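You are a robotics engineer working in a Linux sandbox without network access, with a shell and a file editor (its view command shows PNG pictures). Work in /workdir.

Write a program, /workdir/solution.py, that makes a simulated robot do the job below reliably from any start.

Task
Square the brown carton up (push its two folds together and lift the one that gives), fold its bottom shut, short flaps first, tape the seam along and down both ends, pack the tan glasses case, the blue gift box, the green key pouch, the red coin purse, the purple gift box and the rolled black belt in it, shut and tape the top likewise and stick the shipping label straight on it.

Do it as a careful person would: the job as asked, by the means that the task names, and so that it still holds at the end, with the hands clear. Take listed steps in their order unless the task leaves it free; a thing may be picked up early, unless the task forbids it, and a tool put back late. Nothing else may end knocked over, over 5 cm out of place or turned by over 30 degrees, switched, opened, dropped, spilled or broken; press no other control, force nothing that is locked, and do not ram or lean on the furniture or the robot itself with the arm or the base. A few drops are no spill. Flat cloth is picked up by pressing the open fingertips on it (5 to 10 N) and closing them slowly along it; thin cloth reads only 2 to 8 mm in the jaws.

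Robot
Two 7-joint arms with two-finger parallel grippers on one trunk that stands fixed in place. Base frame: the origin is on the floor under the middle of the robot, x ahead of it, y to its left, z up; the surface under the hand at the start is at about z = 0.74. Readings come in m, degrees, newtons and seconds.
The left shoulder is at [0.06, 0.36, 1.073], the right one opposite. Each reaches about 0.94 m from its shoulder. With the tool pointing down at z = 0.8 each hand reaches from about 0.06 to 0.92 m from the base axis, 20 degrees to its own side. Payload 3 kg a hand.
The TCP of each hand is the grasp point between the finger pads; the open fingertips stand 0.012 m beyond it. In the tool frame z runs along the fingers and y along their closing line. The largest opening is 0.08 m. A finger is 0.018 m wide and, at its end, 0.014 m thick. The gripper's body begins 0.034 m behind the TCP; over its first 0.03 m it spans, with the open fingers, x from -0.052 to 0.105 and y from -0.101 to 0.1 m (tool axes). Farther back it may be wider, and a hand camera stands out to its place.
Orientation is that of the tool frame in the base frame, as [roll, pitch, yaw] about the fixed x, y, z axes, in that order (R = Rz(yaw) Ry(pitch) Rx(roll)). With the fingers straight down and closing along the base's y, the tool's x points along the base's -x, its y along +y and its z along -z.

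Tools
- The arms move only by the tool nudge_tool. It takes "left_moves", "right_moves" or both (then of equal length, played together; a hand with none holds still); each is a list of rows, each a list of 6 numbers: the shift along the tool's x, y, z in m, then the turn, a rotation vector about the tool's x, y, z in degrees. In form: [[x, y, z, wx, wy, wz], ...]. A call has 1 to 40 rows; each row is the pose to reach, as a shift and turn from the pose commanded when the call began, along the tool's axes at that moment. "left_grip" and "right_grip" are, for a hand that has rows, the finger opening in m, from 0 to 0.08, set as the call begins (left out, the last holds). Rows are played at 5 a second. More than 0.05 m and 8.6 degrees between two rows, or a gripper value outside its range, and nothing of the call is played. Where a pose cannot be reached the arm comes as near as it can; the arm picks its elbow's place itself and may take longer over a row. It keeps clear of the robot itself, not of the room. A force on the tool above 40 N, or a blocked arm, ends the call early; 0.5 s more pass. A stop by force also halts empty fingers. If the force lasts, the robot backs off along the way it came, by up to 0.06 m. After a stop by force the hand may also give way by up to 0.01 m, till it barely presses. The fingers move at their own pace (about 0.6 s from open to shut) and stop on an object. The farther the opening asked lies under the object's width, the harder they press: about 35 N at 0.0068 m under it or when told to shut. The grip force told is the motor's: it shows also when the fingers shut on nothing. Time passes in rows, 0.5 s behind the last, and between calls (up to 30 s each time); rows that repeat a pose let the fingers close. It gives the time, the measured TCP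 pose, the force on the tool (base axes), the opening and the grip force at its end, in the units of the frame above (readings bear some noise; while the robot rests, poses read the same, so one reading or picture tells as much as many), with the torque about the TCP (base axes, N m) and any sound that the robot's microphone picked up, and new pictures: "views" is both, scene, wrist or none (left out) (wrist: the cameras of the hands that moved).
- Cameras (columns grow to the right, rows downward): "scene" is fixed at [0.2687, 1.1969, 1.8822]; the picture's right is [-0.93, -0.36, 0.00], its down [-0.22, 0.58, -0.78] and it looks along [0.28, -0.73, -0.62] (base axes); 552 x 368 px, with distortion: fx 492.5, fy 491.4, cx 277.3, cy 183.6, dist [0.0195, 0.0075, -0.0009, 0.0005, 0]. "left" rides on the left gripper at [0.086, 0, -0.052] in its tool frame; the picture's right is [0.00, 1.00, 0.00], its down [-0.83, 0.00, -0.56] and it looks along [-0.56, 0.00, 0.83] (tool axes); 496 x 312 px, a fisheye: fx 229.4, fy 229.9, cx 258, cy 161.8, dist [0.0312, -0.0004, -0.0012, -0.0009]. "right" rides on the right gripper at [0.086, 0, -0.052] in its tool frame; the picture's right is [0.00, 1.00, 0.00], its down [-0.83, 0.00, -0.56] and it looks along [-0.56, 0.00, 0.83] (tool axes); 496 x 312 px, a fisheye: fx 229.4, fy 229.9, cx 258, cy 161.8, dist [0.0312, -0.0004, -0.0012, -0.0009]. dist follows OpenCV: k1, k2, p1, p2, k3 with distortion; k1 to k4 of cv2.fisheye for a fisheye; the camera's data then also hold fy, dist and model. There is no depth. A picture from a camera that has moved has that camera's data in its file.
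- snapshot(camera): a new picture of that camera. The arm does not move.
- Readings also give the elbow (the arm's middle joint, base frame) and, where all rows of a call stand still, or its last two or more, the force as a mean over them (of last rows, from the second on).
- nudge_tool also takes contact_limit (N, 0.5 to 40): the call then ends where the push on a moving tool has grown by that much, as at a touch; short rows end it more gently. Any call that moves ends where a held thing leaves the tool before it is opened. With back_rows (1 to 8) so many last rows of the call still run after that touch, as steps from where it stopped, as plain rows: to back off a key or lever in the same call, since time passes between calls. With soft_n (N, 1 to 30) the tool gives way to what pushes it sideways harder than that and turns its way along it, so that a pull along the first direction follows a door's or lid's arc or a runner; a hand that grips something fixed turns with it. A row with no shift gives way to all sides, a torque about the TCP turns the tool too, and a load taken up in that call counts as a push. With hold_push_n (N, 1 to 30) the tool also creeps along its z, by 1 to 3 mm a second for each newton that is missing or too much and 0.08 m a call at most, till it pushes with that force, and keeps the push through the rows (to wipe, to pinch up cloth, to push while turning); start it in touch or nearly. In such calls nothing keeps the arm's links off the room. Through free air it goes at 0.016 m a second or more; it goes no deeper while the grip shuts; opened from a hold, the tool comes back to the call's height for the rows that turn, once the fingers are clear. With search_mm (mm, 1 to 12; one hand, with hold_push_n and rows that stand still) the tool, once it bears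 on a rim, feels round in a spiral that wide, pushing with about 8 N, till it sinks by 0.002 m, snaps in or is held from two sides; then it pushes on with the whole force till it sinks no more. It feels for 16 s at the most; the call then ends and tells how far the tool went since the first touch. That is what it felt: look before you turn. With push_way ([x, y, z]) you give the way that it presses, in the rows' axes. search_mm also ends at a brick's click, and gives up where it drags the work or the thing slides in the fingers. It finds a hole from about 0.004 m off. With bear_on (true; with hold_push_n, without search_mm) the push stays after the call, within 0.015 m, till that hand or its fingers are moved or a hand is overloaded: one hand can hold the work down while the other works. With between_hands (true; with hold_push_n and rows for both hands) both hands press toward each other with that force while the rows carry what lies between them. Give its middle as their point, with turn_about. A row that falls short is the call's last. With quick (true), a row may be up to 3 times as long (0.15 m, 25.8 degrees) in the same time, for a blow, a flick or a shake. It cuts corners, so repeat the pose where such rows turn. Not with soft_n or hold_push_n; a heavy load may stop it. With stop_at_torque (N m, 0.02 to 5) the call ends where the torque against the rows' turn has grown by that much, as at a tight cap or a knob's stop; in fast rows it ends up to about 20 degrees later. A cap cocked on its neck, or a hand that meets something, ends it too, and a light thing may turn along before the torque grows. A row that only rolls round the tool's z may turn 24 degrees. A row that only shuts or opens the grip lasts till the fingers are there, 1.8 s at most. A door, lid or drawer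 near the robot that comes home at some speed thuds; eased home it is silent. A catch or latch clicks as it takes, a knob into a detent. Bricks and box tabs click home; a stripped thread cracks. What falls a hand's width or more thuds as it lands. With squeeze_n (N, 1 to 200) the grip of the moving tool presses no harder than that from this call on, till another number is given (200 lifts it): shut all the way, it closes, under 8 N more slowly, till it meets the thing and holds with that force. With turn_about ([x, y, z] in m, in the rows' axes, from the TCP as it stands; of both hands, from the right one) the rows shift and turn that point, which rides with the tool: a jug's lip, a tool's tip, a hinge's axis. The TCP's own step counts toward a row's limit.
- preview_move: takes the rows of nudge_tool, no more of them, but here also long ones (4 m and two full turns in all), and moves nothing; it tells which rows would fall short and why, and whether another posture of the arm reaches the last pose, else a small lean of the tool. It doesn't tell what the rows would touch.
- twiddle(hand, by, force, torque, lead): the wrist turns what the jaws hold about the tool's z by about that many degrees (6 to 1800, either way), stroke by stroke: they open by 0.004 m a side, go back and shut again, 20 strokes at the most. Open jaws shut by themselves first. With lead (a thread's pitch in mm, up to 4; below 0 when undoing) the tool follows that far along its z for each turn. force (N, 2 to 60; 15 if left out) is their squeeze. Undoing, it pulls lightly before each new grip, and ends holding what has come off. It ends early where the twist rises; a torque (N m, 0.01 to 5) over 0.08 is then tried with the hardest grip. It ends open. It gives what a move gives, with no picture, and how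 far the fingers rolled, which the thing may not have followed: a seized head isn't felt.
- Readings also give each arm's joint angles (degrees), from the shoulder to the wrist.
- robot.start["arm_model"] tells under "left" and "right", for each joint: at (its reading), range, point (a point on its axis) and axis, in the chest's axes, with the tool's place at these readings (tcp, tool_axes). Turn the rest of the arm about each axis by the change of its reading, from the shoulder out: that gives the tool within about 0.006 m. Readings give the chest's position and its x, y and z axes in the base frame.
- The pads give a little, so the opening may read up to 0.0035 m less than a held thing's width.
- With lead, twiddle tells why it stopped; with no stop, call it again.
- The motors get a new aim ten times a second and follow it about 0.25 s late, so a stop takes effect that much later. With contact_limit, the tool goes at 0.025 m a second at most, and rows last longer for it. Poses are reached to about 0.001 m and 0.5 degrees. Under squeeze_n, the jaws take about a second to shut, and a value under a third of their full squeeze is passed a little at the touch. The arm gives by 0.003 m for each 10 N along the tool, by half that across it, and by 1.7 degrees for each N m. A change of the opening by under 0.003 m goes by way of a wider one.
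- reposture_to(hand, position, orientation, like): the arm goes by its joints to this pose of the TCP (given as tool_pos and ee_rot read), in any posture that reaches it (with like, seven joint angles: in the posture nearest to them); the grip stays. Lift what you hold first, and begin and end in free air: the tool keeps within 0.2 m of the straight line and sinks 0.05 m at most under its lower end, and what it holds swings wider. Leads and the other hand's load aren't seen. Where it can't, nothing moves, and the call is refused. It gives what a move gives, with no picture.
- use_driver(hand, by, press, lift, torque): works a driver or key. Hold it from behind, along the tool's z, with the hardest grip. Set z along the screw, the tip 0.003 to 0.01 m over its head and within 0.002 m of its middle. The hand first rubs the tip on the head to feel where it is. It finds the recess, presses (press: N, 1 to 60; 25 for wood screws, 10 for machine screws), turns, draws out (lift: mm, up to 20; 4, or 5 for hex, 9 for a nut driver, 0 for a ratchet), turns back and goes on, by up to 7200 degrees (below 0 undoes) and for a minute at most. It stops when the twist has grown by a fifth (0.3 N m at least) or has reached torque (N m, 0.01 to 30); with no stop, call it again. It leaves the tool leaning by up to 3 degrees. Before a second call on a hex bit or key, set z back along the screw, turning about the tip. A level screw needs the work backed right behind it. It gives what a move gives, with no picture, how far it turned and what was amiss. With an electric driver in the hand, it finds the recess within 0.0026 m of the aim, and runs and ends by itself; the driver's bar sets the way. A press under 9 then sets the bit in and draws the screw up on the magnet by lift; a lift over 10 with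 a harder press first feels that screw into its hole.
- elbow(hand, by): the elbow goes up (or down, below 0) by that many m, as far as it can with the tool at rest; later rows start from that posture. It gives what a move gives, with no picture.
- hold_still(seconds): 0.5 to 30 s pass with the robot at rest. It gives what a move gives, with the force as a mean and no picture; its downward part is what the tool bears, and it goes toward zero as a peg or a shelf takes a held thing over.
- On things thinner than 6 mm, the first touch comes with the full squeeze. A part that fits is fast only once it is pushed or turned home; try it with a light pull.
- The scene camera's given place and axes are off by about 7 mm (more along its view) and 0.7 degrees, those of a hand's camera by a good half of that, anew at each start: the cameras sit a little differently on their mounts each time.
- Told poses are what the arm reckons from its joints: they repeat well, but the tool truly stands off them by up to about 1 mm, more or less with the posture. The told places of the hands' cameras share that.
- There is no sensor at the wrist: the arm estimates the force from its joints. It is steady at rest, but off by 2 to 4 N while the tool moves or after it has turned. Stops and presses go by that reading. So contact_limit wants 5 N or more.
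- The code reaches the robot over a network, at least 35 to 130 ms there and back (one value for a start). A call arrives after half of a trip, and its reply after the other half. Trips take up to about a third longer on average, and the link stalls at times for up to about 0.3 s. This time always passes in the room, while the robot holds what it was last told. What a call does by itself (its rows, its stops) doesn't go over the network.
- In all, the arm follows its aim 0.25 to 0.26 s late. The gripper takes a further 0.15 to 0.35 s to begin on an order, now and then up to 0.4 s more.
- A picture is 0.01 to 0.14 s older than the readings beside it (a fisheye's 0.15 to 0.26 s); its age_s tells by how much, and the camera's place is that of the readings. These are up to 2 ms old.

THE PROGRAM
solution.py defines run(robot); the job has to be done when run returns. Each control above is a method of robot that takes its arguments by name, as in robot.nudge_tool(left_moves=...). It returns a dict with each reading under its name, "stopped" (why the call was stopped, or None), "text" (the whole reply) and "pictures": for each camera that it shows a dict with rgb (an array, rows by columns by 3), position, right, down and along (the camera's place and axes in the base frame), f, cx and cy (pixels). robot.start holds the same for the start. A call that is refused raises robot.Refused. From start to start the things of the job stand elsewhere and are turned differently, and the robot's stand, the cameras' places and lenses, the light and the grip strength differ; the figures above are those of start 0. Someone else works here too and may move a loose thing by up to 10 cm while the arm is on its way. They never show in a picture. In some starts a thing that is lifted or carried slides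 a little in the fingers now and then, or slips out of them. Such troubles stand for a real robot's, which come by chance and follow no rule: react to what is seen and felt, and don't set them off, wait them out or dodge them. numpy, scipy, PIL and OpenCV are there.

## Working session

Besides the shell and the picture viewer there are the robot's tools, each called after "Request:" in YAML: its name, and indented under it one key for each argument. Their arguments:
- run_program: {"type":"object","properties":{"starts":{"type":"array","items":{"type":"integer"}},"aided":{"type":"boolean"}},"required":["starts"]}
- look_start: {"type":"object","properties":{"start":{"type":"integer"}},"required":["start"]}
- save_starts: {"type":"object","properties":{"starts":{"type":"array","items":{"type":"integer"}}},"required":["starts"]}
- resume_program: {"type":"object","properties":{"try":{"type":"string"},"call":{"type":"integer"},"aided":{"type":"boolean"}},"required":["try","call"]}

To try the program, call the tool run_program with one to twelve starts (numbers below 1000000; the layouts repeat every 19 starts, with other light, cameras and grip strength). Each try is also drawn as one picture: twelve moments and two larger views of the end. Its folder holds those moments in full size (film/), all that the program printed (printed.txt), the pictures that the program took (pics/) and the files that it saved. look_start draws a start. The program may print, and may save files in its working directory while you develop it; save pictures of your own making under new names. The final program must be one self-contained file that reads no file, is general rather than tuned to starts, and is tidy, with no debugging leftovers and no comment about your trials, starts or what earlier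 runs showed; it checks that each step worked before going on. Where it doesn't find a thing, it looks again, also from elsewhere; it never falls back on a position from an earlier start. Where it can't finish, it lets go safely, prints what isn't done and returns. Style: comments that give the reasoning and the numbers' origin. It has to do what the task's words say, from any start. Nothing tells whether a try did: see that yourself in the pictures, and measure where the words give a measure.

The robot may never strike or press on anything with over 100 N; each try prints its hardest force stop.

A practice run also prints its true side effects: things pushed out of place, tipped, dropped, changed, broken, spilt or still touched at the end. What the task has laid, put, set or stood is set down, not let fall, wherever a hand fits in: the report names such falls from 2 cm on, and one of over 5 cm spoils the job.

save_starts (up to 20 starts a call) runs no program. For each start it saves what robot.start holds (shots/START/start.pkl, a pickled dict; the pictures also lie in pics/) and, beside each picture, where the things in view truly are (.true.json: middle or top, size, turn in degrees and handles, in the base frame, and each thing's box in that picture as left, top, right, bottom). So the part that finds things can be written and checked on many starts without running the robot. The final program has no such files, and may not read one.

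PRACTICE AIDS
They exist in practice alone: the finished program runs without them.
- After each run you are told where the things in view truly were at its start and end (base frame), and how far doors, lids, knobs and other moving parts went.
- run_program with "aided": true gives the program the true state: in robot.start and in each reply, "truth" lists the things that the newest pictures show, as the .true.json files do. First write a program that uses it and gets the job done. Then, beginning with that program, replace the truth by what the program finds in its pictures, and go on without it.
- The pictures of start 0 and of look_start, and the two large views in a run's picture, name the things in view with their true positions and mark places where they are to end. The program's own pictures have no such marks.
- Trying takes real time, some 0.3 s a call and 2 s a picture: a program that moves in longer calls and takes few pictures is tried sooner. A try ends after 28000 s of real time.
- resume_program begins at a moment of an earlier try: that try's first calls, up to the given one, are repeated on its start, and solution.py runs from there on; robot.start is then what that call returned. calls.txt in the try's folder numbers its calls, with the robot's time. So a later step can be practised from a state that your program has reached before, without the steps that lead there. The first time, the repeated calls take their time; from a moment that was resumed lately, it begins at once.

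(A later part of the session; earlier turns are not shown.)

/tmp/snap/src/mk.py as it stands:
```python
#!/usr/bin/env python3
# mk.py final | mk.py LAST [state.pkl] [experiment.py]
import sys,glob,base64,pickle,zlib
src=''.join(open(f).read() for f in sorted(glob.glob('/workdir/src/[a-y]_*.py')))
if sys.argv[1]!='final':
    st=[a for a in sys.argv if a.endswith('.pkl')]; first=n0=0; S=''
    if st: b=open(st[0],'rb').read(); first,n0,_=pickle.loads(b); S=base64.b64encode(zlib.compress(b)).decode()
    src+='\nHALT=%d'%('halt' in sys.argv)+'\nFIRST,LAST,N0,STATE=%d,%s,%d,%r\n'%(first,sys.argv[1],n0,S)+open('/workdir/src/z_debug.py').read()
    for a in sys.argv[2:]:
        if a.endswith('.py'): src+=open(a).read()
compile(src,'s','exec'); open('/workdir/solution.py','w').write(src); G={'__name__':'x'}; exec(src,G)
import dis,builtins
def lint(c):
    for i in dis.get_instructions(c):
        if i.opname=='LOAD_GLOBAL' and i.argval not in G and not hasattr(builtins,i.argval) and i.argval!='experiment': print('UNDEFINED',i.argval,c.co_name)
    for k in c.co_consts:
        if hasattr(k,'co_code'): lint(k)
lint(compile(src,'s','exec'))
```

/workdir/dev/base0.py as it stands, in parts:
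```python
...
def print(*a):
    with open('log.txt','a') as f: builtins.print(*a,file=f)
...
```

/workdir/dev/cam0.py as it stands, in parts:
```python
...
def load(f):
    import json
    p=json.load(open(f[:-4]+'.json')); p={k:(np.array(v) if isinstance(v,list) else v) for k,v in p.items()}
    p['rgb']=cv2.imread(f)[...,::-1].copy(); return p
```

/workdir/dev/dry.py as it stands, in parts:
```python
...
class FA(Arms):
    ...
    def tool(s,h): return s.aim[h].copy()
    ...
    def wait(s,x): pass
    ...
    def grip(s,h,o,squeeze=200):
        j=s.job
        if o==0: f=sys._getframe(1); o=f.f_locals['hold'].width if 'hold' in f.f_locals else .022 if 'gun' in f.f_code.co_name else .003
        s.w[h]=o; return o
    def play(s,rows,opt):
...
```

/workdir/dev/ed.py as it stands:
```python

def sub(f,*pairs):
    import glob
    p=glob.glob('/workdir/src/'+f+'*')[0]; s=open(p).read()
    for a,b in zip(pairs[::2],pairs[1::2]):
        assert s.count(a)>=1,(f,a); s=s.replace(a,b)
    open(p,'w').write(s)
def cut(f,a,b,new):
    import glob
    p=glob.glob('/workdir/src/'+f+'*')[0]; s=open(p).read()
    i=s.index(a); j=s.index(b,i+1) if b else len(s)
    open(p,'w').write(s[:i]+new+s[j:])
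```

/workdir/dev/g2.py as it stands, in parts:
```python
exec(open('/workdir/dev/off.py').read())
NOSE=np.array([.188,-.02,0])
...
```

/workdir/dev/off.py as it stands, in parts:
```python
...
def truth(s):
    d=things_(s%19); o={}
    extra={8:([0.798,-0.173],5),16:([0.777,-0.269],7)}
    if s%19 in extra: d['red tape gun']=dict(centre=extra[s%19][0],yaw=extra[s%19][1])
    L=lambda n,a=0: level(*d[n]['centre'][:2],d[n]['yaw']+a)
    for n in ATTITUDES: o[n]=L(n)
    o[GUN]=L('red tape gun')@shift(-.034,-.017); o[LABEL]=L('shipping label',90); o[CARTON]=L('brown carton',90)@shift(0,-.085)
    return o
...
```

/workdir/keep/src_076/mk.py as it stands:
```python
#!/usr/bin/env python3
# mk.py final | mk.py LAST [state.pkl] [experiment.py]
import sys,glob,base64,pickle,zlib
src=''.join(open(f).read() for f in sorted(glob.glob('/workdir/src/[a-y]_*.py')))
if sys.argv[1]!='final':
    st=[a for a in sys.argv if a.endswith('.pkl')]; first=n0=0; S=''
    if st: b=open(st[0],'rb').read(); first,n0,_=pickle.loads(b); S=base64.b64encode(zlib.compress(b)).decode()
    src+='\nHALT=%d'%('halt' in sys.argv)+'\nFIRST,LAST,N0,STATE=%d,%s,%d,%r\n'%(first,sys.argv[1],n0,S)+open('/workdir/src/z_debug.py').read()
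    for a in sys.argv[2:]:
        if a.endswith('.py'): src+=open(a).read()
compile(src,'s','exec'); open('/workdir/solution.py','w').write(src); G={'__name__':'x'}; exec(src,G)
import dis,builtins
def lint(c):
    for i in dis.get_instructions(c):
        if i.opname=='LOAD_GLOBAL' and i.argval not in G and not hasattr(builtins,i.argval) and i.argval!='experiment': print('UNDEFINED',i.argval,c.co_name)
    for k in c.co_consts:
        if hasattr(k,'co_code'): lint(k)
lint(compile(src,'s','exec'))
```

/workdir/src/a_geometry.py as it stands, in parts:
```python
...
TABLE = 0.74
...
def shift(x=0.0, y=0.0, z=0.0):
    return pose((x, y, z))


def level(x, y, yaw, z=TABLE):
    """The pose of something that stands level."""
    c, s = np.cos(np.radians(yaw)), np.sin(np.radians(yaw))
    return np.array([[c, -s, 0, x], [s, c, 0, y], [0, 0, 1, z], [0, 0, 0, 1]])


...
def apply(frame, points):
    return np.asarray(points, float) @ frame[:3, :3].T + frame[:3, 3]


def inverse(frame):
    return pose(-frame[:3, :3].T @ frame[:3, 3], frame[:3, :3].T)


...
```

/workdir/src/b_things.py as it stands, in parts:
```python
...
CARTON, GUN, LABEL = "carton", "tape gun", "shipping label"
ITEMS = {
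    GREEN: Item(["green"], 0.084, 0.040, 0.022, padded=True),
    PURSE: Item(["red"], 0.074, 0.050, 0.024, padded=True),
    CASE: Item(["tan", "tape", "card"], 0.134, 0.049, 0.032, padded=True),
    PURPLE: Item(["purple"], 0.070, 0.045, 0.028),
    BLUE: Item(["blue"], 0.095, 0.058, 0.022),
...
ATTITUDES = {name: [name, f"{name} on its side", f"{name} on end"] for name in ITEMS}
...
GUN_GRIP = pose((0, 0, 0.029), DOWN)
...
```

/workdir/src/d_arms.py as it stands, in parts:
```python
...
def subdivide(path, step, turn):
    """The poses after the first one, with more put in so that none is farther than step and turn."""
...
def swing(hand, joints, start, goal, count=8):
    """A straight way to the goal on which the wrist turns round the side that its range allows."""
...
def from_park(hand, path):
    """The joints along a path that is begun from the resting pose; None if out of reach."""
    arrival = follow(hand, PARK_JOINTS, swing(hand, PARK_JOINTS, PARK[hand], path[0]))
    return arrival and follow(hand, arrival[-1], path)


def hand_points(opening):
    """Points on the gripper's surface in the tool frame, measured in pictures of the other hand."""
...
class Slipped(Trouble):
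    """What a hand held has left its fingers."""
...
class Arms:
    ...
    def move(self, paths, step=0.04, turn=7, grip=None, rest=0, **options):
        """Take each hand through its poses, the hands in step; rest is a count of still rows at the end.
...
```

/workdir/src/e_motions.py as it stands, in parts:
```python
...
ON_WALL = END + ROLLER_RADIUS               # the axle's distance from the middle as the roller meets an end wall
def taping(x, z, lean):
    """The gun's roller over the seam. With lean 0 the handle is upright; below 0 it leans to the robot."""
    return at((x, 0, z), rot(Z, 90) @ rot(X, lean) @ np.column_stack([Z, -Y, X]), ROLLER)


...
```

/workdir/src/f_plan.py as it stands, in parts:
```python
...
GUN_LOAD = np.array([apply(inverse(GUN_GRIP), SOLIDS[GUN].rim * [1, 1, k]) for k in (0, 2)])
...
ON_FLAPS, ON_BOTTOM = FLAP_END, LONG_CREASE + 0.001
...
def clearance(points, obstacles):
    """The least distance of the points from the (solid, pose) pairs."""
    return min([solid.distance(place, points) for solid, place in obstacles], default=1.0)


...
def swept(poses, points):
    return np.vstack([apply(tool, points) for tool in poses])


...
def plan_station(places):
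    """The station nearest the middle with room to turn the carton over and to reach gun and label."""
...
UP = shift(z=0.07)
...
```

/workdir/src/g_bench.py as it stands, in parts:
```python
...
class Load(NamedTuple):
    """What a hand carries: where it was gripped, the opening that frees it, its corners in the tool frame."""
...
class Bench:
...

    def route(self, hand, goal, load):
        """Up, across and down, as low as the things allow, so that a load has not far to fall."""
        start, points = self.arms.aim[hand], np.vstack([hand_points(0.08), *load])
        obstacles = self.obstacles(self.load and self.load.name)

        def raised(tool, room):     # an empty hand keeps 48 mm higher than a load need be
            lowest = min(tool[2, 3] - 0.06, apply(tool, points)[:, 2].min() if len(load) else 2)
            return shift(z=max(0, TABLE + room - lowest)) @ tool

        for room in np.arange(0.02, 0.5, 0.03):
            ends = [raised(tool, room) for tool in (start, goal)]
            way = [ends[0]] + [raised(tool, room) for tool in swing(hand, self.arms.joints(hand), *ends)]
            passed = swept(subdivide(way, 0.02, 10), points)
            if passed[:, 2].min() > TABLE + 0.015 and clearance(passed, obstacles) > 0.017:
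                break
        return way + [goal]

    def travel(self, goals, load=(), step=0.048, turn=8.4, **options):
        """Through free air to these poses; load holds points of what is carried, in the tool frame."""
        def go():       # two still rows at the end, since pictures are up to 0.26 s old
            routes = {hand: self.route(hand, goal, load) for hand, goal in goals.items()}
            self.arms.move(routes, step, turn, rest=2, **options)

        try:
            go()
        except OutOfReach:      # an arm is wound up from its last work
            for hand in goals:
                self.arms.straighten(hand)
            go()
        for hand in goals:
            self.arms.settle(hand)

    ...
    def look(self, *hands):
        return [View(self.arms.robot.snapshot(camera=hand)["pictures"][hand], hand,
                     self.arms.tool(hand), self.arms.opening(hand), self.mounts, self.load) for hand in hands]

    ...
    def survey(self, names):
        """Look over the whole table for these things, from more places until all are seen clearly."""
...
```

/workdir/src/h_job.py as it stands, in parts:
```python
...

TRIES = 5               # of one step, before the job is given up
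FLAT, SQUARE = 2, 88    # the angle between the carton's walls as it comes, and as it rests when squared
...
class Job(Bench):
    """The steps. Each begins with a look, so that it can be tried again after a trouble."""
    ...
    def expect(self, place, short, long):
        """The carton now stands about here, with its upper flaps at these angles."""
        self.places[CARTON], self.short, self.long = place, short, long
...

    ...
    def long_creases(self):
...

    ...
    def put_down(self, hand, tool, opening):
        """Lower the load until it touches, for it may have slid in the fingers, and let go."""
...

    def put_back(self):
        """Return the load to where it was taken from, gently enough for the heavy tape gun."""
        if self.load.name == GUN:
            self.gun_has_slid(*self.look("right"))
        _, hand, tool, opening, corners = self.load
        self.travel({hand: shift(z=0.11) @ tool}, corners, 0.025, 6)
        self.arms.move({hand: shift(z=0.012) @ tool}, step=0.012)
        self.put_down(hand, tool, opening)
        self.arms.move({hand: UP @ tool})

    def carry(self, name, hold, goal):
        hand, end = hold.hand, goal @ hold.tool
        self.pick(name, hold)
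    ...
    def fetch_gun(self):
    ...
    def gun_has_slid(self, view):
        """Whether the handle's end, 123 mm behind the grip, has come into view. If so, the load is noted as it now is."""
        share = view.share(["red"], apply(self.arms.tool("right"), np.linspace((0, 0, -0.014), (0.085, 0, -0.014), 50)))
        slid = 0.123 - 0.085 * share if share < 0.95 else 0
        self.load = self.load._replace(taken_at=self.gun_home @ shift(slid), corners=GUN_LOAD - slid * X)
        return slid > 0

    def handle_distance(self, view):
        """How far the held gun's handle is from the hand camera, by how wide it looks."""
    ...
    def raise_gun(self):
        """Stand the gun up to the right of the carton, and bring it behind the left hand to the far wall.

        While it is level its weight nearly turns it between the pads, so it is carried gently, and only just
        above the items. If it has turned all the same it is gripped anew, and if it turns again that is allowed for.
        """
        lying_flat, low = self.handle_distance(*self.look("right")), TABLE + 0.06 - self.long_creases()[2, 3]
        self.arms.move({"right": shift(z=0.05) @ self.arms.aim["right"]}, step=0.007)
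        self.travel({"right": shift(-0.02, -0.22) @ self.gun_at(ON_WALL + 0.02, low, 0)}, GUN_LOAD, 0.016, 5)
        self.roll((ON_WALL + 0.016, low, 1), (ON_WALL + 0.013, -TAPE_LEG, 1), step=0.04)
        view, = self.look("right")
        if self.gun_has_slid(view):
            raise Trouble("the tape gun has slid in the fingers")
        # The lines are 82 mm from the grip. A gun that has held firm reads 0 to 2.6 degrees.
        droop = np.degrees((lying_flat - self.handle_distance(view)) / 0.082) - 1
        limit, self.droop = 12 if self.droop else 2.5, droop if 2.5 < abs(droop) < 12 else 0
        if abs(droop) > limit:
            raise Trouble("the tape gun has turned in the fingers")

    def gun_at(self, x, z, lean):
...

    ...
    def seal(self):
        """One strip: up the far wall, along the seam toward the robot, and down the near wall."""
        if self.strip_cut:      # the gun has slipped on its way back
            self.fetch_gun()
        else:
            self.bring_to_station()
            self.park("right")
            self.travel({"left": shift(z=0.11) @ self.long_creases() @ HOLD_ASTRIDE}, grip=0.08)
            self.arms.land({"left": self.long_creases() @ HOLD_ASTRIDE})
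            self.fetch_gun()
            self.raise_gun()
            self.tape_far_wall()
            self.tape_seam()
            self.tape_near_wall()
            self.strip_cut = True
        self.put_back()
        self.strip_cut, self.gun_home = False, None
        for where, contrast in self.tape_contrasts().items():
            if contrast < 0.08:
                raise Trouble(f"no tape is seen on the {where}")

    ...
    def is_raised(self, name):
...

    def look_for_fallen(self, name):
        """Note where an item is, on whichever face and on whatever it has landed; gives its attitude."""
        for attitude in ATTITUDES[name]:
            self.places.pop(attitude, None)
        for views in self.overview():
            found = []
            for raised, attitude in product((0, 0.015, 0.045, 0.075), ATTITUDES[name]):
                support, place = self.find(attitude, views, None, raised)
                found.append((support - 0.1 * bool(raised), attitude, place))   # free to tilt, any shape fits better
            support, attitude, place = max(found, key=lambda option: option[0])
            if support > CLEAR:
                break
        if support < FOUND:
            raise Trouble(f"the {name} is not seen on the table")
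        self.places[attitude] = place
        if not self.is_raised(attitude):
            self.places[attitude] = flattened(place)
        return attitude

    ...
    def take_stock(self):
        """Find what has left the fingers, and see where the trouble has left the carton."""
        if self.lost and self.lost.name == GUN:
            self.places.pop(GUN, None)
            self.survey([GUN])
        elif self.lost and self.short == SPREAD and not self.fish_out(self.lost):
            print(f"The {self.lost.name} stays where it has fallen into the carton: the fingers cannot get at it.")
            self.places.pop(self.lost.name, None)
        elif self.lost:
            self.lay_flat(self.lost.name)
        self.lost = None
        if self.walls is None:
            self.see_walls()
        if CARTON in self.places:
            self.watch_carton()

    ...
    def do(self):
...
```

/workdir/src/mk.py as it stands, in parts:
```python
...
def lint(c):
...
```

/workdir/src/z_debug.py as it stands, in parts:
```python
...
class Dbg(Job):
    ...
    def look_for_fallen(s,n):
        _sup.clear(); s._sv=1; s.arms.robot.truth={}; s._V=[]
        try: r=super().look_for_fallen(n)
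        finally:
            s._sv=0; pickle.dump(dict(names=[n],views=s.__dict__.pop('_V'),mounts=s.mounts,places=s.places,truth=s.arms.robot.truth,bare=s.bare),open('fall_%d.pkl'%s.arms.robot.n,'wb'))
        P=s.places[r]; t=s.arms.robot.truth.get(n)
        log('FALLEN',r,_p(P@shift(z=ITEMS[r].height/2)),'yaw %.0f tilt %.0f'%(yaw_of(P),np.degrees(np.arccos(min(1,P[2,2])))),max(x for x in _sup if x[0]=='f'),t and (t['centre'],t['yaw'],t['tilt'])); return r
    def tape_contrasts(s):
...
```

```bash
cd /workdir; python3 - <<'E'
exec(open('dev/ed.py').read())
cut('g_',"    def route(self, hand, goal, load):","    def travel(",'''    def route(self, hand, goal, load):
        """Up, across and down, as low as the things allow, so that a load has not far to fall."""
        start, points = self.arms.aim[hand], np.vstack([hand_points(0.08), *load])
        obstacles = self.obstacles(self.load and self.load.name)

        def raised(tool, room):     # an empty hand has no need to be so low
            lowest = apply(tool, points)[:, 2].min() if len(load) else tool[2, 3] - 0.06
            return shift(z=max(0, TABLE + room - lowest)) @ tool

        for room in np.arange(0.021, 0.56, 0.03):
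            ends = [raised(tool, room) for tool in (start, goal)]
            way = [ends[0]] + [raised(tool, room) for tool in swing(hand, self.arms.joints(hand), *ends)]
            passed = swept(subdivide(way, 0.02, 10), points)
            if passed[:, 2].min() > TABLE + 0.015 and clearance(passed, obstacles) > 0.018:
                break
        return way + [goal]

''')
sub('h_','TRIES = 5               # of one step, before the job is given up','TRIES = 8               # of one step, before the job is given up',
'''        _, hand, tool, opening, corners = self.load
''','''        name, hand, tool, opening, corners = self.load
''',
'''        self.put_down(hand, tool, opening)
        self.arms.move({hand: UP @ tool})
''','''        self.put_down(hand, tool, opening)
        if name == GUN:
            self.places[GUN] = self.gun_home @ inverse(GUN_GRIP)
        self.arms.move({hand: UP @ tool})
''',
'''"""Whether the handle's end, 123 mm behind the grip, has come into view. If so, the load is noted as it now is."""''',
'''"""Whether the handle's end, 123 mm behind the grip, has come into view; the load is noted as it now is."""''',
'''        share = view.share(["red"], apply(self.arms.tool("right"), np.linspace((0, 0, -0.014), (0.085, 0, -0.014), 50)))
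''','''        handle = np.linspace((0, 0, -0.014), (0.085, 0, -0.014), 50)
        share = view.share(["red"], apply(self.arms.tool("right"), handle))
''',
'''        """Stand the gun up to the right of the carton, and bring it behind the left hand to the far wall.
''','''        """Stand the gun up a gun's length to the right of the carton, and bring it to the far wall.
''',
'''        lying_flat, low = self.handle_distance(*self.look("right")), TABLE + 0.06 - self.long_creases()[2, 3]
''','''        lying_flat, top = self.handle_distance(*self.look("right")), self.long_creases()
        low = TABLE + 0.06 - top[2, 3]
''',
'''shift(-0.02, -0.22) @ self.gun_at(ON_WALL + 0.02, low, 0)}, GUN_LOAD, 0.016, 5)
''','''top @ shift(y=-0.38) @ taping(ON_WALL, low, 0)}, GUN_LOAD, 0.016, 5)
''',
'''            self.fetch_gun()
            self.raise_gun()
''','''            self.fetch_gun()
            if self.is_raised(GUN):     # it has fallen on an item, and the grip is only exact from the table
                self.put_back()
                self.fetch_gun()
            self.raise_gun()
''',
'''        """Note where an item is, on whichever face and on whatever it has landed; gives its attitude."""
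        for attitude in ATTITUDES[name]:
''','''        """Note where a thing is, on whichever face and on whatever it has landed; gives its attitude."""
        attitudes = ATTITUDES.get(name, [name])
        for attitude in attitudes:
''',
'product((0, 0.015, 0.045, 0.075), ATTITUDES[name])','product((0, 0.015, 0.045, 0.075), attitudes)',
'''            self.places.pop(GUN, None)
            self.survey([GUN])
''','''            self.look_for_fallen(GUN)
''')
E
cat > dev/x2.py <<'E'

def experiment(job):
    global TRIES
    TRIES=12
    arms=job.arms; play=arms.play; S=dict(todo=None,n=0,bad=0)
    def hooked(rows,opt):
        f=__import__('sys')._getframe(1); names=[]
        while f: names.append(f.f_code.co_name); f=f.f_back
        if 'raise_gun' in names:
            if S['todo'] is None:
                r=np.random.default_rng(int(job.places[LABEL][0,3]*1e6))
                S['todo']=[r.uniform(.25,.5),r.uniform(.5,.7),r.uniform(.7,.9)]
            t=S['todo'] and S['todo'][0]
            if t and ('roll' if isinstance(t,str) else 'travel') in names and S.get('load') is not job.load:
                S['todo'].pop(0); S['load']=job.load; k=round(len(rows)*{'side':.4,'wall':1}.get(t,t)); play(rows[:k],opt)
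                G=arms.aim['right']@inverse(GUN_GRIP); tip=apply(G,(.188,-.02,0)); yaw=np.degrees(np.arctan2(-G[0,1],G[1,1])); land=level(*tip[:2],yaw)@shift(-.188,.02)
                log('DROP %d/%d'%(k,len(rows)),'pitch %.0f'%np.degrees(np.arcsin(arms.aim['right'][2,0])),'expect',_p(land),round(yaw))
                arms.grip('right',.029); w=arms.grip('right',0); arms.wait(1)
                if w<.01: raise Slipped('test slip')
                return play(rows[k:]+rows[-1:],opt)
        return play(rows,opt)
    arms.play=hooked
    wd=Job.withdraw
    def withdraw(s,t):
        S['bad']+=not isinstance(t,Slipped)
        if S['bad']>2: raise KeyError('halt')
        wd(s,t)
    Dbg.withdraw=withdraw
    job.do()
E
python3 - <<'E'
exec(open('/workdir/dev/ed.py').read())
sub('z_',"t=s.arms.robot.truth.get(n)\n","t=s.arms.robot.truth.get('red tape gun' if n==GUN else n)\n","_p(P@shift(z=ITEMS[r].height/2))","_p(P)+' mid '+_p(P@shift(.034,.017,.029)) if r==GUN else _p(P@shift(z=ITEMS[r].height/2))",
"        try: r=super().look_for_fallen(n)\n","        try: r=super().look_for_fallen(n)\n        except Trouble: log('LOST',s.arms.robot.truth.get('red tape gun' if n==GUN else n)); raise\n")
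E
cat > dev/g3.py <<'E'
exec(open('/workdir/dev/off.py').read())
class A:
    def joints(s,h): return s.q
for k in range(19):
    P=truth(k); j=Job.__new__(Job); j.places=P; j.leaflet=[]; j.station=plan_station(P); j.middle=ON_FLAPS; j.droop=0; j.load=Load(GUN,'right',0,0,0)
    j.expect(j.station,None,50); j.arms=A(); g=P[GUN]@GUN_GRIP; j.arms.aim={'right':shift(z=.05)@g}; j.arms.q=from_park('right',[g])[-1]
    top=j.long_creases(); low=TABLE+.06-top[2,3]; goal=top@shift(y=-.38)@taping(ON_WALL,low,0)
    w=j.route('right',goal,GUN_LOAD); side=subdivide([goal,j.gun_at(ON_WALL+.016,low,1)],.01,5)
    print(k,len(subdivide([j.arms.aim['right']]+w,.016,5)),[int(1000*(apply(t,np.vstack(GUN_LOAD))[:,2].min()-TABLE)) for t in w],[int(np.degrees(np.arcsin(t[2,0]))) for t in w],'side carton %.0f items %.0f'%tuple(1000*clearance(swept(side,np.vstack(GUN_LOAD)),o) for o in (j.obstacles()[-1:],j.obstacles(GUN)[:-1])))
E
python3 dev/g3.py
```

```text
0 34 [51, 57, 53, 51, 51, 51, 50, 51, 51, 42] [0, 1, 7, 16, 28, 42, 57, 73, 90, 90] side carton 11 items 47
1 34 [51, 59, 56, 51, 51, 51, 51, 51, 51, 42] [0, 0, 6, 15, 27, 41, 57, 73, 90, 90] side carton 11 items 20
2 34 [51, 61, 59, 50, 51, 51, 51, 51, 51, 42] [0, 0, 5, 14, 26, 40, 56, 73, 90, 90] side carton 11 items 90
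3 34 [50, 59, 56, 44, 28, 21, 21, 21, 42, 42] [0, 0, 5, 14, 26, 40, 56, 73, 90, 90] side carton 11 items 47/workdir/dev/g3.py:9: RuntimeWarning: invalid value encountered in arcsin
  print(k,len(subdivide([j.arms.aim['right']]+w,.016,5)),[int(1000*(apply(t,np.vstack(GUN_LOAD))[:,2].min()-TABLE)) for t in w],[int(np.degrees(np.arcsin(t[2,0]))) for t in w],'side carton %.0f items %.0f'%tuple(1000*clearance(swept(side,np.vstack(GUN_LOAD)),o) for o in (j.obstacles()[-1:],j.obstacles(GUN)[:-1])))
Traceback (most recent call last):
  File "/workdir/dev/g3.py", line 9, in <module>
    print(k,len(subdivide([j.arms.aim['right']]+w,.016,5)),[int(1000*(apply(t,np.vstack(GUN_LOAD))[:,2].min()-TABLE)) for t in w],[int(np.degrees(np.arcsin(t[2,0]))) for t in w],'side carton %.0f items %.0f'%tuple(1000*clearance(swept(side,np.vstack(GUN_LOAD)),o) for o in (j.obstacles()[-1:],j.obstacles(GUN)[:-1])))
                                                                                                                                   ~~~^^^^^^^^^^^^^^^^^^^^^^^^^^^^^^^
ValueError: cannot convert float NaN to integer
```

```bash
cd /workdir; python3 - <<'E'
exec(open('dev/ed.py').read())
sub('h_','top @ shift(y=-0.38) @ taping(ON_WALL, low, 0)','top @ shift(y=-0.38) @ taping(ON_WALL + 0.016, low, 0)')
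E
sed -i 's/np.arcsin(t\[2,0\])/np.arcsin(min(1,t[2,0]))/' dev/g3.py; sed -i "s/np.arcsin(arms.aim\['right'\]\[2,0\])/np.arcsin(min(1,arms.aim['right'][2,0]))/" dev/x2.py; python3 dev/g3.py | cut -c1-150; src/mk.py 7 dev/x2.py
```

```text
0 34 [51, 57, 53, 51, 51, 51, 50, 51, 51, 42] [0, 1, 7, 16, 28, 42, 57, 73, 90, 90] side carton 11 items 47
1 34 [51, 59, 56, 51, 51, 51, 51, 51, 51, 42] [0, 0, 6, 15, 27, 41, 57, 73, 90, 90] side carton 11 items 20
2 34 [51, 61, 59, 50, 51, 51, 51, 51, 51, 42] [0, 0, 5, 14, 26, 40, 56, 73, 90, 90] side carton 11 items 90
3 34 [50, 59, 56, 44, 28, 21, 21, 21, 42, 42] [0, 0, 5, 14, 26, 40, 56, 73, 90, 90] side carton 11 items 47
4 34 [51, 54, 51, 51, 51, 51, 51, 50, 51, 42] [0, 2, 8, 18, 30, 44, 58, 74, 90, 90] side carton 11 items 26
5 34 [51, 62, 61, 51, 51, 51, 51, 51, 51, 42] [0, 0, 4, 13, 25, 40, 56, 72, 90, 90] side carton 11 items 20
6 34 [51, 64, 72, 61, 51, 51, 51, 51, 51, 42] [0, -2, 0, 9, 21, 36, 53, 71, 90, 90] side carton 11 items 60
7 34 [51, 60, 57, 51, 51, 51, 50, 51, 51, 42] [0, 0, 5, 14, 27, 41, 56, 73, 90, 90] side carton 11 items 20
8 34 [51, 63, 62, 51, 51, 51, 51, 51, 51, 42] [0, 0, 4, 13, 25, 39, 55, 72, 90, 90] side carton 11 items 23
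9 34 [51, 59, 56, 51, 51, 51, 51, 51, 51, 42] [0, 0, 6, 15, 27, 41, 57, 73, 90, 90] side carton 11 items 21
10 34 [51, 63, 74, 63, 51, 51, 51, 51, 51, 42] [0, -2, 0, 8, 21, 36, 53, 71, 90, 90] side carton 11 items 26
11 34 [51, 61, 58, 51, 51, 50, 51, 51, 51, 42] [0, 0, 5, 14, 26, 41, 56, 73, 90, 90] side carton 11 items 20
12 34 [51, 61, 58, 51, 51, 50, 51, 51, 51, 42] [0, 0, 5, 14, 26, 41, 56, 73, 90, 90] side carton 11 items 20
13 34 [51, 56, 51, 51, 51, 51, 51, 50, 51, 42] [0, 1, 7, 17, 29, 43, 58, 73, 90, 90] side carton 11 items 20
14 34 [51, 63, 62, 51, 51, 51, 51, 51, 51, 42] [0, 0, 4, 13, 25, 39, 55, 72, 90, 90] side carton 11 items 20
15 34 [51, 61, 59, 51, 51, 51, 51, 51, 51, 42] [0, 0, 5, 14, 26, 40, 56, 73, 90, 90] side carton 11 items 52
16 34 [51, 64, 65, 54, 51, 51, 51, 51, 51, 42] [0, -1, 3, 11, 24, 38, 55, 72, 90, 90] side carton 11 items 20
17 34 [51, 58, 55, 51, 51, 51, 51, 51, 51, 42] [0, 1, 6, 16, 28, 42, 57, 73, 90, 90] side carton 11 items 14
18 34 [51, 61, 59, 51, 51, 51, 51, 51, 51, 42] [0, 0, 5, 14, 26, 40, 56, 73, 90, 90] side carton 11 items 44
```

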